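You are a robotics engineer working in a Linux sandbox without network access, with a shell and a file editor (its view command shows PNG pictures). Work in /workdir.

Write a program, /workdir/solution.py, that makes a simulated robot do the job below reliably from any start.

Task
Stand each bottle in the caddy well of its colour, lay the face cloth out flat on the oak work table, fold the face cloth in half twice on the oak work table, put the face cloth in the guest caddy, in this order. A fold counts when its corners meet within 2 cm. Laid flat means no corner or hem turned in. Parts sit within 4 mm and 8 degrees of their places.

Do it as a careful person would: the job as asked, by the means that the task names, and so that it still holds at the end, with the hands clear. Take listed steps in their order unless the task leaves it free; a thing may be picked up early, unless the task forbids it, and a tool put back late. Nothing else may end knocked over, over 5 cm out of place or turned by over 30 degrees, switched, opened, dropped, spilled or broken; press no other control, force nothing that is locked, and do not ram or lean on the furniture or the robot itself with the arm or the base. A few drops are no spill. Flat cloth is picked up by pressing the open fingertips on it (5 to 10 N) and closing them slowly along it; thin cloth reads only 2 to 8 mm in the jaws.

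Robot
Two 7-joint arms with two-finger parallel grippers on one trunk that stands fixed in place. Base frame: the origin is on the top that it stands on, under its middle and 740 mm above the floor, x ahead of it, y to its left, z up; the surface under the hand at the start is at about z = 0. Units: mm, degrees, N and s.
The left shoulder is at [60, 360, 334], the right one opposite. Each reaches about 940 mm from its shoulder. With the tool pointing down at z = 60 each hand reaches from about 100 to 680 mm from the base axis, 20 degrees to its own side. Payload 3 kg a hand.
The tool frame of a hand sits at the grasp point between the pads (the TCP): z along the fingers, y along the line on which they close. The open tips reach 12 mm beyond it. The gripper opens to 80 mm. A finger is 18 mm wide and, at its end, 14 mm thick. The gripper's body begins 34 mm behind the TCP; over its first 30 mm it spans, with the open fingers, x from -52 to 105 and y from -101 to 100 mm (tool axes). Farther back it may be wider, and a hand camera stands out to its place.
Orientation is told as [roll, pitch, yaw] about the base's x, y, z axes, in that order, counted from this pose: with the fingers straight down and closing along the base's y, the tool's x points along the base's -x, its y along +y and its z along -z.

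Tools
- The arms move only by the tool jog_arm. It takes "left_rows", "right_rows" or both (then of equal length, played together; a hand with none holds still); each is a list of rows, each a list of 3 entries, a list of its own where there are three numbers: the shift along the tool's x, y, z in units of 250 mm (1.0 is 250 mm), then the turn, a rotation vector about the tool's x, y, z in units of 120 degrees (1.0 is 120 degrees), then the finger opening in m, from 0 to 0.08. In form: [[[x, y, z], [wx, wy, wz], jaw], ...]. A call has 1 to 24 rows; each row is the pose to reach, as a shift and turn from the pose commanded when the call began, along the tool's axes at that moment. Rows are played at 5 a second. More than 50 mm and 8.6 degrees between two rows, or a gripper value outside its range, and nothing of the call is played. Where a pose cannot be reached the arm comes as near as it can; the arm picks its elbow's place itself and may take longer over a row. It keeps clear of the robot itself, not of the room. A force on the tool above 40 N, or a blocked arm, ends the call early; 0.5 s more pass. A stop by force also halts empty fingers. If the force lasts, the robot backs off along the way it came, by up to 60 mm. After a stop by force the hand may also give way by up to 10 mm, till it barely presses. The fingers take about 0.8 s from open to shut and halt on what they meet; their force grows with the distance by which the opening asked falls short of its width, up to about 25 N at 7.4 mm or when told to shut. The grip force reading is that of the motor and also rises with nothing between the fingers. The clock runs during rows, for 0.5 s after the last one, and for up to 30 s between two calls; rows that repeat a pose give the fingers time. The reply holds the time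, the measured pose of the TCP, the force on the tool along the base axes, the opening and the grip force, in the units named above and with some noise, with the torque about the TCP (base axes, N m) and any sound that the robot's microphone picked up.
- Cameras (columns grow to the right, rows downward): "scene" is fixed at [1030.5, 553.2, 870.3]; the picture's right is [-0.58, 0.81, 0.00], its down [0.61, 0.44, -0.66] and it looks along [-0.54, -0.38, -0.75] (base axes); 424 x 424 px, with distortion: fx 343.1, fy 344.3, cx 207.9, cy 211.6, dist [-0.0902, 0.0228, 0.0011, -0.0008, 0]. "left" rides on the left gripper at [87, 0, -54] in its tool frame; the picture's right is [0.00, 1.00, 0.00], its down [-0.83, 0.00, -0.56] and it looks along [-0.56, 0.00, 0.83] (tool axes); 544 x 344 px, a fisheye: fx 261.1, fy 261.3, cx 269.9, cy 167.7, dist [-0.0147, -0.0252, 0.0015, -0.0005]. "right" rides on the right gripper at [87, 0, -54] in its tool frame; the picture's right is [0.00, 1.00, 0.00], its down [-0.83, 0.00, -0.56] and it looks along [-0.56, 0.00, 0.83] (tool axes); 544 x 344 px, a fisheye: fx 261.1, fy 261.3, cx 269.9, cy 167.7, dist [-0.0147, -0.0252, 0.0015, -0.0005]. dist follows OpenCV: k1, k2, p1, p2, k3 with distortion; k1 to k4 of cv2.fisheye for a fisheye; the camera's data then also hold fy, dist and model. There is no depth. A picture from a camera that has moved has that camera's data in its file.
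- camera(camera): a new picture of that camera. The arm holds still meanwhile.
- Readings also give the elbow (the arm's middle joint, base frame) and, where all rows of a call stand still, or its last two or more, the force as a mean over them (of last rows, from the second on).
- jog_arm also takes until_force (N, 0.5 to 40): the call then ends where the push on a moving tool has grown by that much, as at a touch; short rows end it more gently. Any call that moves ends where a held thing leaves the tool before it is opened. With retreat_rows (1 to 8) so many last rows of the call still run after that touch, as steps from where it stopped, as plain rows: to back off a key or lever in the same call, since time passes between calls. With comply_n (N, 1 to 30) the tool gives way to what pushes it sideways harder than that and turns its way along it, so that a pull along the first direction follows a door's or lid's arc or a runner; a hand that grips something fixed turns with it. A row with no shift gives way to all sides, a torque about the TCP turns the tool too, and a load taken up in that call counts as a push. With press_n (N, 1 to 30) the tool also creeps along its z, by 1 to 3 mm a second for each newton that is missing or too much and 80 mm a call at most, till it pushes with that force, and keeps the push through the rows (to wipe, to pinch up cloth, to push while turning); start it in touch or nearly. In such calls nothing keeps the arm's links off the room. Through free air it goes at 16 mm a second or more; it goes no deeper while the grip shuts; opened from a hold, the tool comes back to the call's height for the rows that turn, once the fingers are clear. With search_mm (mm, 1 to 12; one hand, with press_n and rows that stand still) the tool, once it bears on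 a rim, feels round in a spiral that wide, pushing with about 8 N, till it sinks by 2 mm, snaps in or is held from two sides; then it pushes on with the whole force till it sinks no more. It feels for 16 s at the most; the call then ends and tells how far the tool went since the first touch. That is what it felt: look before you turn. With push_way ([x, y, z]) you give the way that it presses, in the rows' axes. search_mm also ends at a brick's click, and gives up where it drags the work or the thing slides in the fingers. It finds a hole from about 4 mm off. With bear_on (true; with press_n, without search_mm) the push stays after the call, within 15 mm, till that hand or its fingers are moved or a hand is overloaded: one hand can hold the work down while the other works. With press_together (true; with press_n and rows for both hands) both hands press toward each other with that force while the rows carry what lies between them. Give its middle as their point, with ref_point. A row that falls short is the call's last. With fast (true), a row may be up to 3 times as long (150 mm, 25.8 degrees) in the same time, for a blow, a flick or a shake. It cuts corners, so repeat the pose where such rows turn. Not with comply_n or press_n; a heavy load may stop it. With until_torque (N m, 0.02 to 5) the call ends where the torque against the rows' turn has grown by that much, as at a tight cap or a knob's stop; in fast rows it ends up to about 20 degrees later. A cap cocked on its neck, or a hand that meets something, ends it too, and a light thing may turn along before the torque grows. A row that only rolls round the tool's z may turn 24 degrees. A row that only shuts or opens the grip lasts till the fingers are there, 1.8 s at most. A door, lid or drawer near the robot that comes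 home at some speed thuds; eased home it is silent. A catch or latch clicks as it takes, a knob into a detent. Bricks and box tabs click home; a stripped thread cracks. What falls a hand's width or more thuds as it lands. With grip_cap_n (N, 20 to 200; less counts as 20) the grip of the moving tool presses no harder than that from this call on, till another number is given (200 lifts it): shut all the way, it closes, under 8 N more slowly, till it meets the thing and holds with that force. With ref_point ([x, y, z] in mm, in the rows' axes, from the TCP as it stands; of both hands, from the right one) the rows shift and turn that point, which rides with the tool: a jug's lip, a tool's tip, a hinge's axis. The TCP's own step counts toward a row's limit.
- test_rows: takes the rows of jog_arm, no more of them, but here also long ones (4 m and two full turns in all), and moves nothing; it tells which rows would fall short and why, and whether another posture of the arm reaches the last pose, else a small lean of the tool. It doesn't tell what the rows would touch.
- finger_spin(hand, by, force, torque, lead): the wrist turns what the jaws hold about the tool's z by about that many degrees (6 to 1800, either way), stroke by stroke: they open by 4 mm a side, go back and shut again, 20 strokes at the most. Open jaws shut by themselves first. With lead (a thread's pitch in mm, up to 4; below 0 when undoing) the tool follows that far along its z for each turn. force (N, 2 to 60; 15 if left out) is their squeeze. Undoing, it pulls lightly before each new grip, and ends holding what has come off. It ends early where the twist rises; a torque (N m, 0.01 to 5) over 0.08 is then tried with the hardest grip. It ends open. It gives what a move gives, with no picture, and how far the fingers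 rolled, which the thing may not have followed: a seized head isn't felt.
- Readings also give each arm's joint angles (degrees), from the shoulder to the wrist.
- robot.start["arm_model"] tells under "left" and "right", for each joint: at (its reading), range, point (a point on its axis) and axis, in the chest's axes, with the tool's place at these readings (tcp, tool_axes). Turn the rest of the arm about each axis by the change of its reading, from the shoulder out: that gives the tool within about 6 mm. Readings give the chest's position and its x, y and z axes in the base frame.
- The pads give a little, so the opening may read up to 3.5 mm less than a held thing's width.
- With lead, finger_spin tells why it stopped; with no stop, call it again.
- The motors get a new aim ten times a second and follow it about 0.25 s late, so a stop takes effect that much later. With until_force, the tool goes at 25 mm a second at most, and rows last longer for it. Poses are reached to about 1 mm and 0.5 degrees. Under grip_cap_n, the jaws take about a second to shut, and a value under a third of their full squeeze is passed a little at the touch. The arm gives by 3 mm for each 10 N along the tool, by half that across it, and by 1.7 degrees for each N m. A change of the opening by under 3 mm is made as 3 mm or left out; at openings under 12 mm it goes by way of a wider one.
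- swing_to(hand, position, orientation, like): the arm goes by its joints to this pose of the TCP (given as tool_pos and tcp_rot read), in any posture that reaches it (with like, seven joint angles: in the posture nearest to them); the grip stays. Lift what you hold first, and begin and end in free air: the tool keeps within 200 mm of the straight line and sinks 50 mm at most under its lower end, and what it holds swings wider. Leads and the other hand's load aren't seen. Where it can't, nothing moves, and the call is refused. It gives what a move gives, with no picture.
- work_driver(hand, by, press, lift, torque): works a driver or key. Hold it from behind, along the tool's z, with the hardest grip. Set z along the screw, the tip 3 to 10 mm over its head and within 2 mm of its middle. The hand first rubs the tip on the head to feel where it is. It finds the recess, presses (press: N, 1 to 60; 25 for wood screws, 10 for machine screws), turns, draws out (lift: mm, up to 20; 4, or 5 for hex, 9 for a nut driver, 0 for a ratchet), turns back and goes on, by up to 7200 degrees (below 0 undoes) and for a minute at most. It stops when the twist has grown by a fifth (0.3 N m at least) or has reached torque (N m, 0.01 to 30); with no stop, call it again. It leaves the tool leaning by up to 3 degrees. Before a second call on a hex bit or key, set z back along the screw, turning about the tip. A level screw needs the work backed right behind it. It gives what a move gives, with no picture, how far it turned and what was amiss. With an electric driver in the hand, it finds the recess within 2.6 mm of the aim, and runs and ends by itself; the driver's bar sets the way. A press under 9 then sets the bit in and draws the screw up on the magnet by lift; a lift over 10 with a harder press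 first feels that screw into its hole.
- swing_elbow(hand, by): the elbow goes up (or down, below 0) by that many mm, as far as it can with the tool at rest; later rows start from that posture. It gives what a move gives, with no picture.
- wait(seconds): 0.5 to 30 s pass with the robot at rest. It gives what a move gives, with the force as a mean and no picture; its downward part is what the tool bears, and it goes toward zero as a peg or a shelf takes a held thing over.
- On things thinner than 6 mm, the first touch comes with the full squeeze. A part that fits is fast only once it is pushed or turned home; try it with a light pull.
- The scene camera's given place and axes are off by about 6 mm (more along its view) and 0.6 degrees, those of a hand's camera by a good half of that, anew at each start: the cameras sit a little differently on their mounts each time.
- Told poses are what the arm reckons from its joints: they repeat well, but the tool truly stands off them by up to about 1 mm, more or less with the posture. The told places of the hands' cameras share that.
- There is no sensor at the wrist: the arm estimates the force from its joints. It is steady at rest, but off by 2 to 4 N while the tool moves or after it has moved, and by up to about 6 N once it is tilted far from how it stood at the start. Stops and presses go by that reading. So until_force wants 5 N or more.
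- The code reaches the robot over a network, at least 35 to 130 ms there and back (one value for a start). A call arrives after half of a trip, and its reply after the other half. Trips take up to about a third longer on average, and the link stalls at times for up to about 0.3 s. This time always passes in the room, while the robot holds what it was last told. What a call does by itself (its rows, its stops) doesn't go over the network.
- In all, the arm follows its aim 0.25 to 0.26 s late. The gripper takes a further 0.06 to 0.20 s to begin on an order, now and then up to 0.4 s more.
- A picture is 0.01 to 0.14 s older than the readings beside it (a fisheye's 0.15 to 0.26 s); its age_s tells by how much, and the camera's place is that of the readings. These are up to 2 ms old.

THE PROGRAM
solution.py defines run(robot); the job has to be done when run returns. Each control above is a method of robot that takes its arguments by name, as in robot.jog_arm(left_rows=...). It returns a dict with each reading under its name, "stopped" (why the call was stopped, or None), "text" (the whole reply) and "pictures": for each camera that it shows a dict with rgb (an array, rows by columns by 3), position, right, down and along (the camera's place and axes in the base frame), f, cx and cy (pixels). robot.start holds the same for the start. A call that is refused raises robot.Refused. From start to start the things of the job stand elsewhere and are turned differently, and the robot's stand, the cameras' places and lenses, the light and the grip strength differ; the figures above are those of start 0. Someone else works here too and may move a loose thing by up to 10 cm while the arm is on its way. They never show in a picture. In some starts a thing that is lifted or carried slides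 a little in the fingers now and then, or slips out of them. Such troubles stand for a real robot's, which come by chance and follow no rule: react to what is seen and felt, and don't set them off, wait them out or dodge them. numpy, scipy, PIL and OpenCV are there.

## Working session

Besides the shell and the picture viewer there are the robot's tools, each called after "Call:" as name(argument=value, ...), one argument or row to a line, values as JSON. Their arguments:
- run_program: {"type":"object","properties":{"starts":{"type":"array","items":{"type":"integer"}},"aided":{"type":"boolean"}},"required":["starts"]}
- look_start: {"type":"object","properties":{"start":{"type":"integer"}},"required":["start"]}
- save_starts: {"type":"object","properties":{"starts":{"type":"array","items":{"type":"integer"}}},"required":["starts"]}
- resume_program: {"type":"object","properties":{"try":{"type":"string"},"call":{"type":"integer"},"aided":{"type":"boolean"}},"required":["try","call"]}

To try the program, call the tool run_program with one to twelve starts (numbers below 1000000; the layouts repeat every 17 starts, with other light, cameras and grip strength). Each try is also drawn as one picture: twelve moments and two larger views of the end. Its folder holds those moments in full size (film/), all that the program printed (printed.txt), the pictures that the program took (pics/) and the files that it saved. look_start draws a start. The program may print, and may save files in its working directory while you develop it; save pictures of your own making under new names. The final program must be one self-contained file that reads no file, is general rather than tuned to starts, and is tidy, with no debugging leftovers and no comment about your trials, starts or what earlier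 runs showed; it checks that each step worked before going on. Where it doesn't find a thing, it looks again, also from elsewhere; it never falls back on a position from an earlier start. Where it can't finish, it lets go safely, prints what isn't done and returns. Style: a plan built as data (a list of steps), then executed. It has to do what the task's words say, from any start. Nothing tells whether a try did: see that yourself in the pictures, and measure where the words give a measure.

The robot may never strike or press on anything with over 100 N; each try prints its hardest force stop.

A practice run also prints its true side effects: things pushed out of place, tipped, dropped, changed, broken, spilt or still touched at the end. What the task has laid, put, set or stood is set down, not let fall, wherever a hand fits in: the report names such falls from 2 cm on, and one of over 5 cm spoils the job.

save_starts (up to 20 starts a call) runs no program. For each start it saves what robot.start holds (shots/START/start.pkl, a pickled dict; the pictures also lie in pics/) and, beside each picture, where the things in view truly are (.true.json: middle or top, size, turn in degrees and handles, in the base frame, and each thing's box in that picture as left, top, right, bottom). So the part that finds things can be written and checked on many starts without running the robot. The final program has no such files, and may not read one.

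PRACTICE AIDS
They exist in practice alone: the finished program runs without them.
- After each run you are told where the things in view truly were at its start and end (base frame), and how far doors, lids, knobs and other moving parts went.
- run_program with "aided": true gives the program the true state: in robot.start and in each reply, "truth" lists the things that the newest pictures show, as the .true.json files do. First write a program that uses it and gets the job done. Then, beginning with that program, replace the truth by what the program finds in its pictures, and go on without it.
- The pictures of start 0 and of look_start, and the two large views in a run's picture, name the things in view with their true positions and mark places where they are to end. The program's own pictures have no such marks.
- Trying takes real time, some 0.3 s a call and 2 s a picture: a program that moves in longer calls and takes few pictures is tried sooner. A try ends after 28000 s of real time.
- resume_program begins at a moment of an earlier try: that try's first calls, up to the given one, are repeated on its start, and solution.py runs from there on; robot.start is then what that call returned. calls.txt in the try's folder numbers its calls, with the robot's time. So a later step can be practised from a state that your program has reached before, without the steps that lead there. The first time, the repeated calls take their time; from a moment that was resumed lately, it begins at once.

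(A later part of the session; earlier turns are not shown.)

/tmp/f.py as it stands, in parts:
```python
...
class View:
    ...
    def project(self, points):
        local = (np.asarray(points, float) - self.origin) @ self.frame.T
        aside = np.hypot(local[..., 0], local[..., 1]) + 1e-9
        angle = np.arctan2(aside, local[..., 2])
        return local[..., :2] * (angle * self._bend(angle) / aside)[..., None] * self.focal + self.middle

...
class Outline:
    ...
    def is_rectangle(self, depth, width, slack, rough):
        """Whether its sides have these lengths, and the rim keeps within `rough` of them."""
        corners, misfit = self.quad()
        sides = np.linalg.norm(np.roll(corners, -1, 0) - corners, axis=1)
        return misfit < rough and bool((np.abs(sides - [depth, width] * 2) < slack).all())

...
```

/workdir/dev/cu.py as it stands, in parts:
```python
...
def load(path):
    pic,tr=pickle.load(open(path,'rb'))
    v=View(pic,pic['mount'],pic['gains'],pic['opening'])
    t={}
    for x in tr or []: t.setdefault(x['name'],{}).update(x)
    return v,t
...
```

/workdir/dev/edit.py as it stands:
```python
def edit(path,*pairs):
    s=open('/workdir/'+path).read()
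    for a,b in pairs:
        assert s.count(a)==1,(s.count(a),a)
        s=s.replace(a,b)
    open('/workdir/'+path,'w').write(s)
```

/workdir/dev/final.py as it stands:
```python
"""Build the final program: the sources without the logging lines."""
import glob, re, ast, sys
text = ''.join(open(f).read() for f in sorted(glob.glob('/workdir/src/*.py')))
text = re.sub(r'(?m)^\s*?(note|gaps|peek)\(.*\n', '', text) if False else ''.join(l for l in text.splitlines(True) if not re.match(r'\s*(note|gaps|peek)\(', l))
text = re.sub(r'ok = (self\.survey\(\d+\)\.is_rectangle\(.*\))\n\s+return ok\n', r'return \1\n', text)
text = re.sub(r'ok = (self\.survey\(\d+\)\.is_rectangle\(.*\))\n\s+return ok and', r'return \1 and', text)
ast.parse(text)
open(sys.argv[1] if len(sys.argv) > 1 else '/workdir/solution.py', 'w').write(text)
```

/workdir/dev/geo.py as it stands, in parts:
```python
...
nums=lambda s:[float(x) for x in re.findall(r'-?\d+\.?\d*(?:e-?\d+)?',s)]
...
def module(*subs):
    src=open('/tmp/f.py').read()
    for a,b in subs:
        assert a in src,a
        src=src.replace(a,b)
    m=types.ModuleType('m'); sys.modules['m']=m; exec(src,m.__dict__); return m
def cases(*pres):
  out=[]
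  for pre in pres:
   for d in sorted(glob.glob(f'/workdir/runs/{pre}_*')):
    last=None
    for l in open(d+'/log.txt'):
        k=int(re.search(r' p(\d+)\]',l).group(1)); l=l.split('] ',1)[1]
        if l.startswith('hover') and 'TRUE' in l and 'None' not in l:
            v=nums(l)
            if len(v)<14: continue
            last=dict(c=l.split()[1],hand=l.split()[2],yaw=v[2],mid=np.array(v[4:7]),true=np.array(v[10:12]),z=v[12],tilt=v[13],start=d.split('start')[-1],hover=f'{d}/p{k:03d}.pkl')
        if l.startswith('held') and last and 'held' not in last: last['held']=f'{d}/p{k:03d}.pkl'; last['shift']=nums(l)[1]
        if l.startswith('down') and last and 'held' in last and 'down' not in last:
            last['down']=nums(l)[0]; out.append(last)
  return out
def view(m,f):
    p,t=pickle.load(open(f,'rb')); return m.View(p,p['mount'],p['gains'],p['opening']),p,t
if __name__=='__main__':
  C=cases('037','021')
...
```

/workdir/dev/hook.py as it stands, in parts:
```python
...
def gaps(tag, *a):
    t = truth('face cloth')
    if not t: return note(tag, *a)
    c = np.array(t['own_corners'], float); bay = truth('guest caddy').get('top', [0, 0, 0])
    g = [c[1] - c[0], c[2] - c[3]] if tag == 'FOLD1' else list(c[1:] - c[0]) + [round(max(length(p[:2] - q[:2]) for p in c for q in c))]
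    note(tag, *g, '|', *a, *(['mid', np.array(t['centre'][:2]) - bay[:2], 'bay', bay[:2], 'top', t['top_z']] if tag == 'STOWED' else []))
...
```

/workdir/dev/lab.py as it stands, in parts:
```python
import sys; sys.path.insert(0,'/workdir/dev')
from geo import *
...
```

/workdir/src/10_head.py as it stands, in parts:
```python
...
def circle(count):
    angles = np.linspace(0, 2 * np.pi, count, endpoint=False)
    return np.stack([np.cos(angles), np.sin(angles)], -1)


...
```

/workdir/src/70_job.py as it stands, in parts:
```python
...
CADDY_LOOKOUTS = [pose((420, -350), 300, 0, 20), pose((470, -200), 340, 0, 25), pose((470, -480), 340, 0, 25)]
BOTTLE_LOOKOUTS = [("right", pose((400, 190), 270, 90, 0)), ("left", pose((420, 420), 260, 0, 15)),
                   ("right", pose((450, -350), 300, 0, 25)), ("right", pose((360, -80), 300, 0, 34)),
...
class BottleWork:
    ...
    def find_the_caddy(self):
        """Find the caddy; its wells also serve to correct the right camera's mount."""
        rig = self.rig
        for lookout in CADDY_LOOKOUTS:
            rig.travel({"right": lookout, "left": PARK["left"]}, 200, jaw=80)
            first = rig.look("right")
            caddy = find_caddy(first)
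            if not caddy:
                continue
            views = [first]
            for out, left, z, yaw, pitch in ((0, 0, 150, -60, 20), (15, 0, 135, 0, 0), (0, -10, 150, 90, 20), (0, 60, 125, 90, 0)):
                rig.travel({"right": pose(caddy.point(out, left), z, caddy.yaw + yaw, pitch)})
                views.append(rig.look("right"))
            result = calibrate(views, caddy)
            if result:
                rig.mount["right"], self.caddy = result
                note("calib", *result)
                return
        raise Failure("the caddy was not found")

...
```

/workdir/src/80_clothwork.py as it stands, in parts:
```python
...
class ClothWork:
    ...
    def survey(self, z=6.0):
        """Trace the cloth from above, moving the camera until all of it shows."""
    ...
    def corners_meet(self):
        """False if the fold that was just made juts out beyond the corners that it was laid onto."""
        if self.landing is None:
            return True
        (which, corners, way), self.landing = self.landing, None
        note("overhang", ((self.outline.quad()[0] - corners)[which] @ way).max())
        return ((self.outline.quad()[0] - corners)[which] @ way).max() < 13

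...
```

```bash
cd /workdir; cat src/80_clothwork.py
```

```text
# ---------------------------------------------------------------- the job: the cloth

@dataclass
class Nip:
    """A way to pinch up an edge of cloth."""
    opening: float
    outside: float          # how far beyond the edge the outer finger comes down
    tilt: float             # roll that puts the outer finger lower
    scoop: float            # 1: the inner finger keeps its place while the jaws close; 0: both move alike


TOP_LAYER = Nip(42, 14, 0, 0)
ONE_LAYER = Nip(36, 4, 4, 1)
TWO_LAYERS = Nip(48, 4, 9, 1)
CORNER = Nip(48, 10, 0, 0)
WORK_X, WORK_BESIDE = 420.0, 360.0      # where the cloth is worked on: ahead of the robot and beside the caddy's middle
FAR_X = 640.0                           # where the hands lay down the hem by which they have drawn the cloth out
WAIT_BESIDE = 240.0                     # where the folded cloth lies beside the bay's middle before it goes in
HEM_INSET = 18.0                        # from a hem's end to where a hand takes it
# A stiff hem reaches on past the fingers, so a folding hand lets go so far short of the other edge and so far along it.
FIRST_FOLD_END = {"left": (25.0, 9.0), "right": (29.0, 11.0)}
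SECOND_FOLD_END = (36.0, 3.0)
BARE_HEM, BARE_HEM_EXTRA = 3.6, 6.0     # jaws this narrow hold a hem without a pleat, which reaches that much farther


@dataclass
class Edge:
    """A place on an edge of the cloth, and how a hand comes to it."""
    point: np.ndarray
    inward: np.ndarray
    yaw: float
    pitch: float = 0.0

    def tool(self, nip, z):
        side = np.sign(heading(self.yaw + 90) @ self.inward)
        p = pose(self.point + (nip.opening / 2 - nip.outside) * self.inward, z, self.yaw, self.pitch, side * nip.tilt)
        p[:2] -= 12 * axes(p)[:2, 2]
        return p


def hem_edges(run, insets=(HEM_INSET, HEM_INSET)):
    """The places for both hands near the ends of an anticlockwise stretch of the rim."""
    along = unit(run[-1] - run[0])
    ends = [run[np.argmin(np.abs((run - end) @ along - inset))] for end, inset in ((run[0], insets[0]), (run[-1], -insets[1]))]
    right, left = sorted(ends, key=lambda end: end[1])
    return {"left": Edge(left, across(along), bearing(right - left)), "right": Edge(right, across(along), bearing(left - right))}


def arc(start, end, height, count=14):
    """Poses along a bow from one pose to another."""
    t = np.linspace(0, 1, count + 1)[1:, None]
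    change = np.concatenate([end[:5] - start[:5], [wrap(end[5] - start[5])]])
    return start + change * (0.5 * t + 0.25 * (1 - np.cos(np.pi * t))) + np.sin(np.pi * t) * [0, 0, height, 0, 0, 0]


class ClothWork:
    def __init__(self, rig, bottles):
        self.rig, self.bottles = rig, bottles
        self.outline = None
        self.expected = None                    # where its middle should be after the last move
        self.landing = None                     # of a fresh fold: which corners it ends on, the corners before it, its way
        self.last_held = np.full(2, np.inf)
        self.hem_tries = 0                      # since the cloth last lay flat or was taken by a corner
        self.empty_nips = 0

    @property
    def caddy(self):
        return self.bottles.caddy

    @property
    def work_y(self):
        return self.caddy.bay[1] + WORK_BESIDE

    # ------------------------------------------------------------ looking

    def survey(self, z=6.0):
        """Trace the cloth from above, moving the camera until all of it shows."""
        places = [] if self.expected is None else [self.expected]
        places += [(340, self.work_y - 60), (540, self.work_y), (400, 300), self.caddy.bay]
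        for _ in range(6):
            if not places:
                break
            x, y = places.pop(0)
            lookout = pose((max(x + 20, 340), y), 320, 0, 17)
            while stretch("right", lookout) > STRETCH[1] - 20:
                lookout -= pose(10 * heading(azimuth("right", lookout)), 0, 0, 1.5)
            outline = trace_cloth(self.rig.look_from("right", lookout), z)
            if outline and outline.whole:
                self.outline, self.expected = outline, outline.middle
                return outline
            if outline:
                places.insert(0, outline.middle + 40 * unit(outline.middle - (x, y)))
        raise Failure("the cloth was not found")

    def found(self):
        return self.outline is not None

    def lies_flat(self):
        """Whether it is spread out, and that where both hands can fold it."""
        if not self.survey().is_rectangle(CLOTH_SIDE, CLOTH_SIDE, 13, 19):
            return False
        edges, ends = self.first_fold_way()
        return self.can_nip(edges, ONE_LAYER) and all(self.within_reach(hand, 64, end) for hand, end in ends.items())

    def corners_meet(self):
        """False if the fold that was just made juts out beyond the corners that it was laid onto."""
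        if self.landing is None:
            return True
        (which, corners, way), self.landing = self.landing, None
        note("overhang", ((self.outline.quad()[0] - corners)[which] @ way).max())
        return ((self.outline.quad()[0] - corners)[which] @ way).max() < 13

    def is_halved(self):
        ok = self.survey(10).is_rectangle(CLOTH_SIDE / 2, CLOTH_SIDE + 4, 14, 16) and self.corners_meet()
        gaps("FOLD1", ok)
        return ok

    def is_quartered(self):
        """Whether it lies folded twice on the table, clear of the caddy."""
        ok = self.survey(15).is_rectangle(154, 154, 13, 20) and self.corners_meet()
        gaps("FOLD2", ok)
        return ok and self.caddy.local(self.outline.rim)[1].min() > CADDY_HALF_WIDTH

    def is_beside_caddy(self):
        """Whether it lies folded, square to the bay and in line with it."""
        self.bottles.follow_caddy()
        outline = self.survey(15)
        out, left = self.caddy.local(outline.middle)
        in_line = abs(out + BAY_BEHIND) < 30 and 20 < left < WAIT_BESIDE + 30 and abs(outline.direction() - self.caddy.yaw) < 12
        gaps("BESIDE", in_line)
        return in_line and outline.is_rectangle(152, 152, 20, 22)

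    def is_in_caddy(self):
        self.bottles.follow_caddy()
        ok = self.survey(20).is_rectangle(149, 149, 29, 32) and self.caddy.in_bay(self.outline.rim).all()
        gaps("STOWED", ok, self.outline.middle - self.caddy.bay)
        return ok

    # ------------------------------------------------------------ handling

    def within_reach(self, hand, opening, *poses):
        margins = ((self.bottles.obstacles(None), 9), (self.caddy.rims(), 2))
        return reaches(hand, *poses) and all(hand_room(p, opening, points) > room for p in poses for points, room in margins)

    def can_nip(self, edges, nip):
        return all(self.within_reach(hand, nip.opening, edge.tool(nip, 15), edge.tool(nip, 110)) for hand, edge in edges.items())

    def come_down(self, goals, opening, thickness):
        """Bring the open fingertips onto the cloth, having looked that it still lies where it lay."""
        rig = self.rig
        if len(goals) == 1:
            rig.make_way_for(*goals)
        rig.travel({hand: at_level(goal, 110) for hand, goal in goals.items()}, 110, jaw=opening)
        watcher = "right" if "right" in goals else "left"
        if not self.outline.still_there(rig.look(watcher), goals[watcher][:2]):
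            raise Setback("the cloth has been moved")
        rig.move({hand: at_level(goal, thickness + 22) for hand, goal in goals.items()})
        for hand, goal in goals.items():
            rig.touch(hand, at_level(goal, 8), 5, 4)

    def pinch(self, edges, nip, thickness):
        rig = self.rig
        self.come_down({hand: edge.tool(nip, 0) for hand, edge in edges.items()}, nip.opening, thickness)
        openings = [nip.opening] * 4 + list(np.arange(nip.opening - 4, 13, -4)) + [0] * 3
        follow = [nip.scoop * (nip.opening - max(opening, 10)) / 2 for opening in openings]
        tracks = {hand: [(shifted(rig.pose(hand), by * edge.inward), opening) for by, opening in zip(follow, openings)]
                  for hand, edge in edges.items()}
        if not rig.play(tracks, press_n=7):
            rig.grip(edges, 0)
        note("nip", [(round(float(rig.pose(h)[2]), 1), rig.width(h)) for h in edges])
        if min(rig.width(hand) for hand in edges) < 2:
            self.empty_nips += 1
            raise Setback("the fingers closed on nothing")
        self.empty_nips = 0

    def release(self, outward, opening):
        """Open so that the inner finger stays where it is, and lift the hand."""
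        rig = self.rig
        openings = list(np.arange(20, opening + 1, 11)) + [opening] * 2
        rig.play({hand: [(shifted(rig.pose(hand), (jaw - rig.width(hand)) / 2 * way), jaw) for jaw in openings]
                  for hand, way in outward.items()})
        rig.move({hand: raised(rig.pose(hand), 70) for hand in outward}, step=25)

    def slide(self, point, way, goal, new_way):
        """Press on the cloth at a point and slide it to a goal, turning the direction `way` on it to `new_way`.

        False if neither hand can.
        """
        rig = self.rig
        options = [(hand, pose(point, 20, way + turn, pitch), pose(goal, 20, way + turn + wrap(new_way - way), pitch))
                   for pitch in (0, 20) for turn in (0, 180, 90, -90) for hand in HANDS]
        options.sort(key=lambda option: max(115, *(abs(wrist_turn(option[0], p)) for p in option[1:])) + option[1][4])
        for hand, start, end in options:
            if self.within_reach(hand, 80, *np.linspace(start, end, 30)):
                break
        else:
            return False
        note("slide", hand, start, end)
        start[:2] -= 12 * axes(start)[:2, 2]
        end[:2] -= 12 * axes(end)[:2, 2]
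        self.come_down({hand: start}, 80, 30)
        self.expected = self.expected + goal - point
        rig.move({hand: at_level(end, rig.pose(hand)[2])}, step=15, press_n=4, rest=1)
        rig.move({hand: at_level(end, 110)})
        return True

    def slide_square(self, goal, yaw):
        if not self.slide(self.outline.quad()[0].mean(0), self.outline.direction(), goal, yaw):
            raise Setback("the cloth cannot be slid")

    def lay_out(self, grips, far, way, hanging):
        """Lift the cloth until it hangs free, and lay it down by drawing it along a way until its held end is at `far`.

        `grips` gives each hand's place beside that end, and its yaw.
        """
        rig = self.rig
        path = [(-0.86, 1.13), (-0.96, 1.06), (-0.93, 0.95), (-0.71, 0.7), (-0.43, 0.41), (-0.14, 0.13), (0.0, 0.0)]
        poses = {hand: [pose(far + aside * across(way) + along * hanging * way, 24 + up * hanging, yaw) for along, up in path]
                 for hand, (aside, yaw) in grips.items()}
        self.expected, self.last_held = far - 0.46 * hanging * way, far + 15 * way
        rig.move({hand: at_level(rig.pose(hand), 120) for hand in grips}, step=25)
        rig.move({hand: poses[hand][0] for hand in grips}, step=30, rest=3)
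        rig.move({hand: poses[hand][1:] for hand in grips}, step=25, rest=2)
        self.release({hand: way for hand in grips}, 64)

    # ------------------------------------------------------------ spreading

    def doubts_about(self, hem):
        """How unlike a whole hem an edge looks; the edge that was held last counts against it too."""
        odd_ends = sum(not self.outline.is_square_at(end) for end in hem[[0, -1]])
        return odd_ends + 2 * (not 264 < length(hem[-1] - hem[0]) < 318) + 1.5 * (length(hem.mean(0) - self.last_held) < 50)

    def draw_out_by_hem(self, hem):
        """Hang the cloth up by a hem and draw it out. False if the hands cannot take that hem where it lies."""
        nip = (TOP_LAYER, TWO_LAYERS)[self.empty_nips % 2]
        insets = [HEM_INSET if self.outline.is_square_at(end) else 2 * HEM_INSET for end in hem[[0, -1]]]
        edges, span = hem_edges(hem, insets), length(hem[-1] - hem[0])
        note("hem", hem[0], hem[-1], self.doubts_about(hem), self.can_nip(edges, nip))
        if edges["left"].point[1] - edges["right"].point[1] < max(130, 0.55 * span) or not self.can_nip(edges, nip):
            return False
        self.pinch(edges, nip, 25)
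        aside = ((CLOTH_SIDE if abs(span - CLOTH_SIDE) < 36 else span) - sum(insets)) / 2 + 1
        self.lay_out({"left": (aside, -90), "right": (-aside, 90)}, np.array([FAR_X, self.work_y]), heading(0), 280)
        return True

    def slide_hem_to_hands(self, hem):
        """Slide the cloth so that a hem lies across the work place. False if that cannot be done."""
        inward = across(unit(hem[-1] - hem[0]))
        depth = ((self.outline.rim - hem[0]) @ inward).max()
        inset, x = (50.0, WORK_X) if depth < 0.65 * CLOTH_SIDE else (depth / 2, FAR_X + 10 - CLOTH_SIDE / 2)
        point, new_way = (hem[0] + hem[-1]) / 2 + inset * inward, 180.0 if inward[0] < -0.3 else 0.0
        return self.slide(point, bearing(inward), np.array([x, self.work_y]), new_way)

    def draw_out_by_corner(self):
        """Hang the cloth up at or near the corner that juts out most, and draw it out along its diagonal."""
        outline, options = self.outline, []
        nip = (CORNER, TWO_LAYERS)[self.empty_nips % 2]
        for k, inset, hand, turn, pitch in itertools.product(outline.corners(), (0, 35, 70), HANDS, (90, -90), (0, 20)):
            inward = outline.inward(12)[k]
            edge = Edge(outline.rim[k] + inset * inward, inward, bearing(inward) + turn, pitch)
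            merit = length(edge.point - outline.middle) - inset - pitch / 4 - 0.02 * abs(wrist_turn(hand, edge.tool(nip, 0)))
            options += [(merit - 60 * (length(edge.point - self.last_held) < 60), hand, edge, turn, way) for way in (45, -45)]
        for _, hand, edge, turn, way in sorted(options, key=lambda option: -option[0]):
            far, yaw = np.array([510.0, self.work_y]) + 185 * heading(way), way + 180 + turn
            if reaches(hand, pose(far, 24, yaw), pose(far - 380 * heading(way), 440, yaw)) and self.can_nip({hand: edge}, nip):
                note("corner", hand, edge.point, edge.yaw, way, "cloth")
                self.last_held = edge.point
                self.pinch({hand: edge}, nip, 25)
                return self.lay_out({hand: (0.0, yaw)}, far, heading(way), 395)
        raise Setback("no corner of the cloth is within reach")

    def spread(self):
        """Draw the cloth out by the likeliest hem, the nearest among equals, or by a corner where hems don't help.

        A doubtful hem will do once the cloth lies mostly open.
        """
        self.hem_tries += 1
        bearable = 3 if self.outline.area > 0.68 * CLOTH_SIDE ** 2 else 1.5
        hems = [hem for hem in self.outline.hems() if self.doubts_about(hem) <= bearable]
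        hems.sort(key=lambda hem: (self.doubts_about(hem), hem[:, 0].mean()))
        if self.hem_tries > 6 or not any(self.draw_out_by_hem(hem) or self.slide_hem_to_hands(hem) for hem in hems):
            self.hem_tries = 0
            self.draw_out_by_corner()

    # ------------------------------------------------------------ folding and stowing

    def first_fold_way(self):
        """Where both hands take the far hem, and their poses where they let it go over the near hem."""
        near_right, far_right, far_left, near_left = self.outline.quad()[0]
        ends = {hand: pose(edge.point + FIRST_FOLD_END[hand] @ np.array([edge.inward, across(edge.inward)]), 28, edge.yaw)
                for hand, edge in hem_edges(self.outline.run(near_left, near_right)).items()}
        return hem_edges(self.outline.run(far_right, far_left)), ends

    def fold_once(self):
        """Fold the far hem onto the near one."""
        rig = self.rig
        edges, ends = self.first_fold_way()
        way = heading(ends["right"][5] + 90)
        self.pinch(edges, ONE_LAYER, 8)
        self.landing, self.hem_tries = ([0, 3], self.outline.quad()[0], way), 0
        ends = {hand: shifted(end, -BARE_HEM_EXTRA * (rig.width(hand) < BARE_HEM) * way) for hand, end in ends.items()}
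        self.expected = self.expected + CLOTH_SIDE / 4 * way
        rig.move({hand: arc(rig.pose(hand), ends[hand], 80) for hand in HANDS}, rest=2)
        self.release({hand: way for hand in HANDS}, 64)

    def fold_again(self):
        """Fold the right end onto the left one, or first slide the cloth to where the hand has room for that."""
        rig = self.rig
        near_right, far_right, far_left, near_left = corners = self.outline.quad()[0]
        start, end = (near + 0.44 * (far - near) for near, far in ((near_right, far_right), (near_left, far_left)))
        way = unit(end - start)
        edges = {"right": Edge(start, way, bearing(way) - 90)}
        goal = pose(end - SECOND_FOLD_END @ np.array([way, across(way)]), 38, bearing(way) - 90)
        if not (self.can_nip(edges, TWO_LAYERS) and self.within_reach("right", 75, goal)):
            return self.slide_square(np.array([WORK_X, self.work_y + 10]), 0.0)
        self.pinch(edges, TWO_LAYERS, 14)
        self.expected, self.landing = self.expected + CLOTH_SIDE / 4 * way, ([3], corners, way)
        rig.move({"right": arc(rig.pose("right"), goal, 80)}, rest=2)
        self.release({"right": way}, 75)

    def slide_to_caddy(self):
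        self.bottles.follow_caddy()
        self.slide_square(self.caddy.point(-BAY_BEHIND, WAIT_BESIDE), self.caddy.yaw)

    def stow(self):
        """Draw the folded cloth low over the wall by its spine.

        Drawing rolls the upper half toward the spine, so the hand goes a little too far and ends with a push back.
        """
        rig, left = self.rig, heading(self.caddy.yaw + 90)
        corners = self.outline.quad()[0]
        self.pinch({"right": Edge(corners[:2].mean(0), left, self.caddy.yaw, 20)}, TWO_LAYERS, 30)
        here = rig.pose("right")
        there = shifted(here, self.caddy.bay - corners.mean(0))
        path = [(here, -10, 78), (there, 50, 78), (there, 0, 59), (there, -20, 32)]
        self.expected = self.caddy.bay
        rig.move({"right": [at_level(shifted(p, aside * left), z) for p, aside, z in path]}, step=15, rest=2)
        rig.move({"right": at_level(shifted(there, 2 * left), 32)}, step=6, rest=2)
        self.release({"right": 0.3 * left}, 53)
```

```bash
cd /workdir; cat src/30_caddy.py src/50_cloth.py
```

```text
# ---------------------------------------------------------------- the caddy

@dataclass
class Caddy:
    middle: np.ndarray      # the middle well
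    yaw: float              # from the cloth bay toward the wells
    colours: list           # of the wells, from right to left

    def point(self, out, left):
        return self.middle + np.multiply.outer(out, heading(self.yaw)) + np.multiply.outer(left, heading(self.yaw + 90))

    def left_of(self, colour):
        return (self.colours.index(colour) - 2) * WELL_PITCH

    def well(self, colour):
        return self.point(0.0, self.left_of(colour))

    @property
    def bay(self):
        return self.point(-BAY_BEHIND, 0.0)

    def label_misfits(self, view, left):
        """How far the hue of the label that lies so far to the left is from each colour's."""
        out, aside = np.meshgrid(np.linspace(-9, 9, 5) - LABEL_BEHIND, np.linspace(-15, 15, 7))
        hues = view.at(view.hue, at_height(self.point(out, left + aside), WELL_TOP))
        return {colour: np.median(np.abs(wrap(hues - hue))) for colour, hue in HUES.items()}

    def shows_label(self, view, colour):
        misfits = self.label_misfits(view, self.left_of(colour))
        note("label", colour, round(misfits[colour]), min(misfits, key=misfits.get))
        return misfits[colour] < 22

    def rims(self):
        """Points on top of its walls and of the block with the wells."""
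        outs, lefts = np.arange(-CADDY_BEHIND, CADDY_AHEAD + 1, 5.0), np.linspace(-CADDY_HALF_WIDTH, CADDY_HALF_WIDTH, 30)
        out, left = np.meshgrid(outs, lefts)
        solid = (out == outs[0]) | (out > -50) | (np.abs(left) == CADDY_HALF_WIDTH)
        return at_height(self.point(out[solid], left[solid]), WELL_TOP)

    def local(self, places):
        return (places - self.middle) @ heading(self.yaw), (places - self.middle) @ heading(self.yaw + 90)

    def on_well_block(self, places):
        out, left = self.local(places)
        return (np.abs(out + 12) < 48) & (np.abs(left) < 135)

    def in_bay(self, places):
        out, left = self.local(places)
        return (np.abs(out + BAY_BEHIND) < CADDY_BEHIND - BAY_BEHIND) & (np.abs(left) < CADDY_HALF_WIDTH)


def find_caddy(view, near=None):
    """The row of five coloured labels with the wells beside it, or None. `near` is where it last stood."""
    grid = Grid(TABLE_AREA, 2.0)
    top = at_height(grid.xy, WELL_TOP)
    shares = [cv2.blur(view.at(view.evidence(colour), top), (7, 7)) for colour in HUES]
    light = view.at(view.log.mean(2), top)
    hollow = np.clip(cv2.blur(light, (21, 21)) - cv2.blur(light, (9, 9)), 0, 0.3)
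    hollow *= cv2.erode(view.at(view.clear, top), np.ones((21, 21)))
    places = grid.xy[cv2.dilate(np.max(shares, axis=0), np.ones((5, 5))) > 0.3]
    yaws = np.arange(-180.0, 180.0, 3.0)
    if near:
        places = places[np.linalg.norm(places - near.middle, axis=1) < 170]
        yaws = near.yaw + np.arange(-45.0, 46.0, 3.0)
    if not len(places):
        return None
    lefts, best = np.arange(-2, 3) * WELL_PITCH, (0.0, None, None)
    for yaw in yaws:
        row = places[:, None] + np.multiply.outer(lefts, heading(yaw + 90))
        labels = np.minimum(np.dstack([grid.at(share, row) for share in shares]), 0.6)
        score = np.minimum(labels.max(2).sum(1), labels.max(1).sum(1))
        score += 2 * grid.at(hollow, row + LABEL_BEHIND * heading(yaw)).sum(1)
        if score.max() > best[0]:
            best = (score.max(), places[score.argmax()], yaw)
    if best[0] < (1.7 if near else 3.4):
        return None
    caddy = Caddy(best[1] + LABEL_BEHIND * heading(best[2]), best[2], [])
    caddy = centre_on_labels(view, caddy)
    misfits = [list(caddy.label_misfits(view, left).values()) for left in lefts]
    caddy.colours = [list(HUES)[k] for k in linear_sum_assignment(misfits)[1]]
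    return caddy


def centre_on_labels(view, caddy):
    """Shift and turn a rough estimate until the labels' borders fit."""
    border = [(s * 12.3, a, s, 0) for s in (-1, 1) for a in np.linspace(-16, 16, 5)]
    border += [(a, s * 20.3, 0, s) for s in (-1, 1) for a in np.linspace(-8, 8, 3)]
    border = np.array([(o - LABEL_BEHIND, l + k * WELL_PITCH, no, nl) for k in range(-2, 3) for o, l, no, nl in border])
    for span, turn in ((14.0, 5.0), (2.0, 1.0)):
        steps = np.linspace(-span, span, 15)
        shifts = np.stack(np.meshgrid(steps, steps), -1).reshape(-1, 1, 2)
        best = (-1.0, caddy)
        for yaw in caddy.yaw + np.linspace(-turn, turn, 9):
            trial = Caddy(caddy.middle, yaw, caddy.colours)
            inner, outer = (view.at(view.log, at_height(trial.point(*(border[:, :2] + d * border[:, 2:]).T) + shifts, WELL_TOP))
                            for d in (-2.0, 1.5))
            score = np.minimum(np.linalg.norm(inner - outer, axis=2), 0.9).mean(1)
            if score.max() > best[0]:
                best = (score.max(), Caddy(caddy.middle + shifts[score.argmax(), 0], yaw, caddy.colours))
        caddy = best[1]
    return caddy


def trace_well(view, guess, slack=5.0):
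    """The centre of an empty well near `guess` and the pixels of its rim, or None."""
    ring = circle(48)
    light = view.log.mean(2)
    steps = np.arange(-slack, slack + 0.1, 1.0)
    centres = guess + np.stack(np.meshgrid(steps, steps), -1).reshape(-1, 1, 2)
    inner, outer = (view.at(light, at_height(centres + (WELL_RADIUS + d) * ring, WELL_TOP)) for d in (-1.5, 1.5))
    centre = centres[np.minimum(outer - inner, 0.6).mean(1).argmax(), 0]
    radii = WELL_RADIUS + np.arange(-3, 3.01, 0.25)
    spokes = at_height(centre + ring[:, None] * radii[:, None], WELL_TOP)
    index, rise = steepest(np.gradient(cv2.blur(view.at(view.rgb.mean(2), spokes), (3, 1)), axis=1))
    contrast = view.at(light, spokes[:, -3]) - view.at(light, spokes[:, 2])
    good = (contrast > 0.15) & (view.at(view.clear, spokes[:, -1]) > 0.9)
    if good.sum() < 30:
        return None
    rim = (centre + ring * (radii[0] + 0.25 * index)[:, None])[good]
    fit = least_squares(lambda c: np.linalg.norm(rim - c[:2], axis=1) - c[2], [*centre, WELL_RADIUS], loss="cauchy", f_scale=0.3)
    near = np.abs(fit.fun) < 0.8
    if near.sum() < 28 or abs(fit.x[2] - WELL_RADIUS) > 1.5:
        return None
    return fit.x[:2], view.project(at_height(rim[near], WELL_TOP))


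def calibrate(views, caddy):
    """The camera's mount error and the caddy's place, from the wells seen in several views."""
    rims = []
    for view in views:
        for left in np.arange(-2, 3) * WELL_PITCH:
            found = trace_well(view, caddy.point(0.0, left), slack=10.0)
            if found:
                rims.append((view, left, found[1]))
    if len(rims) < 3 * len(views):
        return None

    def misfit(p):
        for view in views:
            view.remount(p[:6])
        trial = Caddy(p[6:8], p[8], caddy.colours)
        off = [np.linalg.norm(view.on_level(rim, WELL_TOP) - trial.point(0.0, left), axis=1) - p[9] for view, left, rim in rims]
        return np.concatenate(off + [p[:3] / 4.0, p[3:6] / 0.5])

    fit = least_squares(misfit, [0] * 6 + [*caddy.middle, caddy.yaw, WELL_RADIUS], loss="soft_l1", f_scale=0.5)
    return fit.x[:6], Caddy(fit.x[6:8], fit.x[8], caddy.colours)


# ---------------------------------------------------------------- the cloth

@dataclass
class Outline:
    rim: np.ndarray         # points round the cloth, anticlockwise and 2 mm apart
    whole: bool             # all of it was in view

    @property
    def middle(self):
        moments = cv2.moments(self.rim.astype(np.float32))
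        return np.array([moments["m10"], moments["m01"]]) / moments["m00"]

    @property
    def area(self):
        return cv2.contourArea(self.rim.astype(np.float32))

    def inward(self, span=4):
        along = np.roll(self.rim, -span, 0) - np.roll(self.rim, span, 0)
        return along[:, ::-1] * [-1, 1] / (np.linalg.norm(along, axis=1, keepdims=True) + 1e-9)

    def nearest(self, place):
        return np.linalg.norm(self.rim - place, axis=1).argmin()

    def jut(self):
        """How far each point of the rim juts out beyond its neighbours."""
        chord = (np.roll(self.rim, -10, 0) + np.roll(self.rim, 10, 0)) / 2
        return ((chord - self.rim) * self.inward(10)).sum(1)

    def corners(self):
        """Indices of the points where the rim turns a corner."""
        jut = self.jut()
        return np.flatnonzero((jut > 6) & (jut >= np.max([np.roll(jut, k) for k in range(-8, 9)], axis=0)))

    def is_square_at(self, corner):
        return 8.2 < self.jut()[self.nearest(corner)] < 15

    def run(self, start, end):
        """The rim anticlockwise from one place to another."""
        a, b = self.nearest(start), self.nearest(end)
        return np.vstack([start, np.roll(self.rim, -a, 0)[1:(b - a) % len(self.rim)], end])

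    def hems(self):
        """Long stretches of the rim that run nearly straight from corner to corner."""
        found = []
        for start, end in itertools.permutations(self.rim[self.corners()], 2):
            run = self.run(start, end)
            if 190 < length(end - start) < 350 and np.abs((run - start) @ across(unit(end - start))).max() < 20:
                found.append(run)
        return found

    def _meeting(self, corner, ways, near, far):
        """Where the lines meet that fit the rim on both sides of a rough corner."""
        normals, offsets = [], []
        for way in ways:
            along, aside = (self.rim - corner) @ way, (self.rim - corner) @ across(way)
            on = (along > near) & (along < far) & (np.abs(aside) < np.minimum(along, 35))
            slope, offset = np.polyfit(along[on], aside[on], 1) if on.sum() > 8 else (0.0, 0.0)
            normals.append(across(way) - np.clip(slope, -0.4, 0.4) * way)
            offsets.append(offset)
        return corner + np.linalg.solve(normals, offsets)

    def quad(self):
        """Its corners if it is four-sided (near right, far right, far left, near left), and how far it is from that."""
        centre, _, angle = cv2.minAreaRect(self.rim.astype(np.float32))
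        ways = [heading(wrap(angle, 90.0) + turn) for turn in (0, 90, 180, 270)]
        half = [((self.rim - centre) @ way).max() for way in ways]
        corners = np.array([self._meeting(centre - half[k] * ways[k] - half[k - 3] * ways[k - 3], (ways[k], ways[k - 3]), 20, 70)
                            for k in range(4)])
        off_sides = max(abs(cv2.pointPolygonTest(corners.astype(np.float32), tuple(point), True)) for point in self.rim)
        off_corners = np.linalg.norm(corners[:, None] - self.rim, axis=2).min(1).max()
        return corners, max(off_sides, off_corners)

    def direction(self):
        """The bearing from its near side to its far side."""
        near_right, far_right, far_left, near_left = self.quad()[0]
        return bearing(far_right + far_left - near_right - near_left)

    def is_rectangle(self, depth, width, slack, rough):
        """Whether its sides have these lengths, and the rim keeps within `rough` of them."""
        corners, misfit = self.quad()
        sides = np.linalg.norm(np.roll(corners, -1, 0) - corners, axis=1)
        note("quad", corners.round(1).tolist(), sides, misfit, "cloth")
        return misfit < rough and bool((np.abs(sides - [depth, width] * 2) < slack).all())

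    def still_there(self, view, point):
        """Whether a picture shows the rim near a point where this outline has it."""
        distance = np.linalg.norm(self.rim - point, axis=1)
        near = distance < distance.min() + 100
        inner, outer = (at_height(self.rim + d * self.inward(), 8.0)[near] for d in (14, -14))
        seen = (view.at(view.clear, inner) > 0.9) & (view.at(view.clear, outer) > 0.9)
        cloth = view.evidence("cloth")
        agreed = (view.at(cloth, inner) > 0.3) & (view.at(cloth, outer) < 0.5)
        note("there", seen.sum(), agreed[seen].sum())
        return agreed[seen].sum() >= 0.5 * seen.sum()


def evenly(loop, step=2.0):
    """A closed line, smoothed a little and with its points evenly spaced."""
    loop = np.mean([np.roll(loop, k, 0) for k in (-1, 0, 1)], axis=0)
    loop = np.vstack([loop, loop[:1]])
    way = np.concatenate([[0], np.cumsum(np.linalg.norm(np.diff(loop, axis=0), axis=1))])
    return np.stack([np.interp(np.arange(0, way[-1], step), way, column) for column in loop.T], -1)


def trace_cloth(view, z):
    """The outline of the cloth, taken to lie at height z, or None."""
    grid = Grid(TABLE_AREA, 2.0)
    mask = (cv2.blur(view.at(view.evidence("cloth"), at_height(grid.xy, z)), (3, 3)) > 0.5).astype(np.uint8)
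    mask = cv2.morphologyEx(cv2.morphologyEx(mask, cv2.MORPH_OPEN, np.ones((3, 3))), cv2.MORPH_CLOSE, np.ones((7, 7)))
    contour = max(cv2.findContours(mask, cv2.RETR_EXTERNAL, cv2.CHAIN_APPROX_NONE)[0], key=cv2.contourArea, default=None)
    if contour is None or cv2.contourArea(contour) * grid.cell ** 2 < 4000:
        return None
    rim = grid.place(contour[:, 0])
    rough = Outline(evenly(rim if cv2.contourArea(rim.astype(np.float32), True) > 0 else rim[::-1]), False)
    steps = np.arange(-7.0, 5.1, 0.5)
    lines = at_height(rough.rim[:, None] + rough.inward()[:, None] * steps[:, None], z)
    teal = view.at(view.rgb @ np.float32([-1.0, 0.5, 0.5]), lines)
    index, _ = steepest(np.gradient(cv2.blur(teal, (5, 3)), axis=1))
    rim = rough.rim + rough.inward() * (steps[0] + 0.5 * index)[:, None]
    return Outline(evenly(rim), bool((view.at(view.clear, lines[:, 0]) > 0.5).all()))
```

```bash
cd /workdir; cp -r src src_bak_041; python3 - <<'E'
import sys; sys.path.insert(0,'dev')
from edit import edit
edit('src/80_clothwork.py',
('''        ok = self.survey(15).is_rectangle(154, 154, 13, 20) and self.corners_meet()
        gaps("FOLD2", ok)
        return ok and self.caddy''','''        quartered = self.survey(15).is_rectangle(154, 154, 13, 20) and self.corners_meet()
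        gaps("FOLD2", quartered)
        return quartered and self.caddy'''))
edit('src/70_job.py',
('''            for out, left, z, yaw, pitch in ((0, 0, 150, -60, 20), (15, 0, 135, 0, 0), (0, -10, 150, 90, 20), (0, 60, 125, 90, 0)):
''','''            for out, left, z, yaw, pitch in WELL_VIEWS:
'''),
('''BOTTLE_LOOKOUTS = [''','''WELL_VIEWS = [(0, 0, 150, -60, 20), (15, 0, 135, 0, 0), (0, -10, 150, 90, 20), (0, 60, 125, 90, 0)]     # in the caddy's axes
BOTTLE_LOOKOUTS = ['''))
E
python3 dev/final.py; awk 'length>130' solution.py; python3 -m py_compile solution.py; cp solution.py /tmp/f.py
grep -h "hover" runs/03[6-9]_*/log.txt runs/04*_*/log.txt | grep -v "tilt 0\b" | grep -v "tilt 0.0" | wc -l;  grep "hover" runs/03[6-9]_*/log.txt runs/04*_*/log.txt | grep -E "tilt (8|9)[0-9]" | cut -c1-200 | head -70
```

```text
90
runs/037_start302/log.txt:[379s w764 c194 p58] hover green right [  0.  35. -15.] 0.93 [ 500.64 -451.59   36.  ] [ 0.95 -0.3  -0.05] TRUE [501.0, -452.0] 15.0 tilt 97
runs/037_start302/log.txt:[381s w769 c196 p59] hover green right [  0.    35.   342.68] 0.93 [ 500.49 -451.89   35.46] [ 0.95 -0.3  -0.04] TRUE [501.0, -452.0] 15.0 tilt 97
runs/037_start302/log.txt:[406s w864 c206 p60] hover green right [   0.    -22.   -155.65] 1.0 [550.11  44.44  14.37] [0.91 0.41 0.03] TRUE [551.0, 45.0] -5.0 tilt 90
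runs/037_start302/log.txt:[482s w1074 c244 p66] hover green right [   0.    -22.   -155.55] 0.96 [549.5   44.47  14.28] [0.91 0.41 0.03] TRUE [551.0, 45.0] -5.0 tilt 90
runs/037_start302/log.txt:[556s w1273 c283 p73] hover green right [   0.    -22.   -155.58] 0.99 [549.    44.63  14.34] [-0.91 -0.41 -0.02] TRUE [551.0, 45.0] -5.0 tilt 90
runs/037_start302/log.txt:[563s w1287 c286 p74] hover green right [  0.   -22.    24.31] 0.93 [546.81  44.29  17.73] [-0.91 -0.41  0.09] TRUE [551.0, 45.0] -5.0 tilt 90
runs/037_start307/log.txt:[87s w165 c48 p14] hover pink right [ 0.   0.  90.1] 0.89 [ 445.09 -492.47   46.26] [-0.11 -0.99  0.1 ] TRUE [446.0, -490.0] 26.0 tilt 90
runs/037_start307/log.txt:[90s w169 c50 p15] hover pink right [ 0.    0.   83.47] 0.97 [ 446.08 -493.57   45.82] [-0.08 -1.    0.05] TRUE [446.0, -490.0] 26.0 tilt 90
runs/037_start307/log.txt:[268s w627 c131 p28] hover pink right [   0.    -22.   -155.81] 0.93 [549.62  43.36  16.97] [0.91 0.41 0.06] TRUE [547.0, 43.0] -2.0 tilt 90
runs/038_start319/log.txt:[215s w372 c119 p26] hover green right [   0.    -22.   -155.72] 1.0 [548.99  43.49  15.35] [0.91 0.41 0.04] TRUE [548.0, 44.0] -5.0 tilt 90
runs/039_start329/log.txt:[171s w254 c90 p21] hover green left [  0.   0. 165.] 0.96 [511.74 320.45  17.19] [-0.96  0.27  0.09] TRUE [509.0, 319.0] -5.0 tilt 83
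runs/039_start329/log.txt:[178s w262 c93 p22] hover green left [  0.     0.   -15.83] 0.96 [504.39 319.74  15.66] [-0.95  0.27  0.15] TRUE [509.0, 319.0] -5.0 tilt 83
runs/039_start329/log.txt:[211s w308 c105 p23] hover green right [  0.   -22.   132.87] 0.99 [549.61  55.58  15.45] [ 0.68 -0.73  0.03] TRUE [549.0, 57.0] -5.0 tilt 90
runs/040_start341/log.txt:[136s w231 c71 p18] hover blue right [   0.    0. -165.] 0.96 [ 380.04 -181.13   18.09] [-0.99 -0.16  0.02] TRUE [380.0, -182.0] -6.0 tilt 86
runs/040_start341/log.txt:[143s w240 c74 p19] hover blue right [0.   0.   9.39] 1.0 [ 379.9  -181.42   17.07] [-0.98 -0.16  0.09] TRUE [380.0, -182.0] -6.0 tilt 86
runs/040_start341/log.txt:[196s w326 c100 p23] hover blue right [   0.    -22.   -155.79] 0.99 [548.39  44.28  15.2 ] [0.91 0.41 0.05] TRUE [548.0, 44.0] -6.0 tilt 90
runs/040_start343/log.txt:[172s w290 c93 p24] hover orange right [ 0.    0.   89.98] 1.0 [365.4  314.8   18.54] [ 0.99 -0.12 -0.02] TRUE [365.0, 314.0] 4.0 tilt 90
runs/040_start343/log.txt:[235s w383 c127 p29] hover orange right [  0.     0.   172.92] 0.99 [366.39 314.6   20.37] [ 0.99 -0.13  0.06] TRUE [365.0, 314.0] 4.0 tilt 90
runs/040_start343/log.txt:[256s w414 c139 p30] hover orange right [   0.    -22.   -155.69] 1.0 [550.07  42.18  16.27] [0.91 0.41 0.04] TRUE [548.0, 41.0] -5.0 tilt 90
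runs/040_start346/log.txt:[119s w196 c64 p16] hover blue right [ 0.  0. 90.] 0.96 [498.67  19.49  12.46] [0.38 0.92 0.02] TRUE [498.0, 19.0] -1.0 tilt 90
runs/040_start346/log.txt:[122s w201 c66 p17] hover blue right [ 0.    0.   67.53] 0.99 [499.    18.55  13.67] [0.38 0.93 0.  ] TRUE [498.0, 19.0] -1.0 tilt 90
runs/040_start346/log.txt:[222s w358 c123 p27] hover orange right [  0. -22.  15.] 0.88 [ 509.33 -116.93   17.63] [-0.97 -0.22  0.06] TRUE [511.0, -116.0] -5.0 tilt 90
runs/040_start346/log.txt:[256s w406 c141 p31] hover orange right [  0.   0. -30.] 0.84 [ 467.21 -154.52   15.3 ] [-0.94  0.33  0.09] TRUE [468.0, -155.0] 0.0 tilt 90
runs/040_start346/log.txt:[258s w409 c143 p32] hover orange right [  0.     0.   -19.36] 0.87 [ 465.46 -153.96   17.55] [ 0.95 -0.32 -0.02] TRUE [468.0, -155.0] 0.0 tilt 90
runs/040_start346/log.txt:[265s w420 c146 p33] hover orange right [  0.     0.   161.28] 0.99 [ 470.49 -155.89   16.33] [ 0.95 -0.32  0.06] TRUE [468.0, -155.0] 0.0 tilt 90
runs/040_start346/log.txt:[280s w445 c156 p34] hover orange right [   0.    -22.   -167.89] 1.0 [ 541.88 -104.63   16.57] [0.98 0.2  0.06] TRUE [539.0, -104.0] -5.0 tilt 90
runs/040_start346/log.txt:[376s w578 c207 p43] hover orange right [ 0.  0. 90.] 0.97 [ 596.74 -119.97   13.89] [ 0.98 -0.22 -0.  ] TRUE [596.0, -119.0] -5.0 tilt 90
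runs/040_start346/log.txt:[380s w585 c209 p44] hover orange right [  0.   -22.   167.19] 1.0 [ 598.33 -120.75   16.04] [ 0.97 -0.23  0.03] TRUE [596.0, -119.0] -5.0 tilt 90
runs/041_start351/log.txt:[165s w309 c93 p19] hover green right [  0.   0. 150.] 0.99 [487.93  21.48  14.12] [-0.91  0.41 -0.02] TRUE [489.0, 21.0] -4.0 tilt 90
runs/041_start351/log.txt:[171s w319 c96 p20] hover green right [  0.     0.   -24.52] 0.99 [487.49  21.51  14.76] [-0.91  0.41  0.04] TRUE [489.0, 21.0] -4.0 tilt 90
runs/041_start351/log.txt:[191s w353 c105 p22] hover green right [  0. -22.  45.] 0.7 [559.42  99.05  10.75] [ 0.75  0.65 -0.07] TRUE [559.0, 96.0] -4.0 tilt 90
runs/041_start351/log.txt:[193s w358 c107 p23] hover green right [ 0.  20.  40.9] 1.0 [558.57  95.95  14.25] [ 0.79  0.62 -0.01] TRUE [559.0, 96.0] -4.0 tilt 90
runs/041_start351/log.txt:[297s w529 c163 p30] hover orange right [  0. -22.  15.] 0.8 [605.53  58.15  17.08] [-0.96 -0.25  0.12] TRUE [611.0, 59.0] -6.0 tilt 90
runs/041_start352/log.txt:[139s w269 c79 p18] hover pink right [ 0.  0. -0.] 0.88 [337.35 157.5   20.32] [ 0.99 -0.11 -0.05] TRUE [338.0, 157.0] 3.0 tilt 90
runs/041_start352/log.txt:[146s w279 c82 p19] hover pink right [  0.     0.   173.79] 0.96 [338.68 157.12  19.74] [ 0.99 -0.11  0.05] TRUE [338.0, 157.0] 3.0 tilt 90
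runs/041_start352/log.txt:[162s w309 c91 p20] hover pink right [   0.    -22.   -155.49] 0.99 [551.39  41.17  16.43] [0.91 0.41 0.05] TRUE [550.0, 40.0] -4.0 tilt 90
runs/041_start360/log.txt:[208s w458 c101 p23] hover green right [  0.   0. -75.] 1.0 [ 515.15 -178.07   14.65] [ 0.22 -0.98 -0.02] TRUE [514.0, -178.0] -4.0 tilt 90
runs/041_start360/log.txt:[210s w462 c103 p24] hover green right [  0.     0.   282.77] 0.97 [ 514.84 -177.51   14.02] [ 0.22 -0.98  0.  ] TRUE [514.0, -178.0] -4.0 tilt 90
runs/041_start360/log.txt:[236s w502 c116 p25] hover green right [   0.   -22.  -155.5] 1.0 [550.95  43.89  15.7 ] [0.91 0.42 0.03] TRUE [550.0, 43.0] -4.0 tilt 90
```

```bash
cd /workdir; python3 - <<'E'
import pickle
p,t=pickle.load(open('runs/041_start351/p030.pkl','rb'))
for x in t:
    if 'after sun' in x['name']: print(x)
E
sed -n 1,200p runs/041_start351/log.txt | grep -n "p02[5-9]\|p03[0-9]" | cut -c1-220
```

```text
{'name': 'after sun bottle', 'centre': [611.0, 59.0, 14.0], 'size': [28.0, 28.0, 78.0], 'yaw': -76.0, 'tilt': 90, 'foot_top_z': [-6.0, 34.0]}
```

View /workdir/runs/041_start351/my_p030.png

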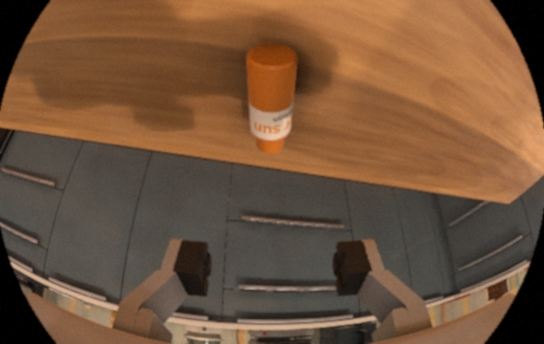

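```bash
cd /workdir; cat > dev/ly.py <<'E'
import sys; sys.path.insert(0,'/workdir/dev')
from geo import *
import cv2
def lying(pres=('036','037','038','039','040','041')):
    out=[]
    for pre in pres:
      for d in sorted(glob.glob(f'/workdir/runs/{pre}_*')):
        try: L=open(d+'/log.txt').read().splitlines()
        except: continue
        for l in L:
            if '] hover' in l and re.search(r'tilt (8|9)\d',l) and 'None' not in l:
                k=int(re.search(r' p(\d+)\]',l).group(1)); s=l.split('] ',1)[1]; v=nums(s)
                out.append(dict(f=f'{d}/p{k:03d}.pkl',c=s.split()[1],mid=np.array(v[4:7]),axis=np.array(v[7:10]),found=v[3],pitch=v[1]))
    return out
if __name__=='__main__':
    m=module(); C=lying(); tiles=[]
    for r in C:
        v,p,t=view(m,r['f']); u=v.project(r['mid']).astype(int)
        im=np.pad(p['rgb'],((80,80),(80,80),(0,0)))[u[1]:u[1]+160,u[0]:u[0]+160].copy()
        cap=v.project(r['mid']+r['axis']*48)-u+80
        cv2.circle(im,tuple(int(x) for x in cap),3,(255,0,0),-1)
        cv2.putText(im,r['f'].split('start')[1][:8]+' %.2f'%r['found'],(2,12),0,0.4,(255,255,255),1)
        tiles.append(im)
    while len(tiles)%8: tiles.append(np.zeros((160,160,3),np.uint8))
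    cv2.imwrite('/tmp/ly.png',np.vstack([np.hstack(tiles[i:i+8]) for i in range(0,len(tiles),8)])[:,:,::-1])
E
python3 dev/ly.py
```

```text
(no output)
```

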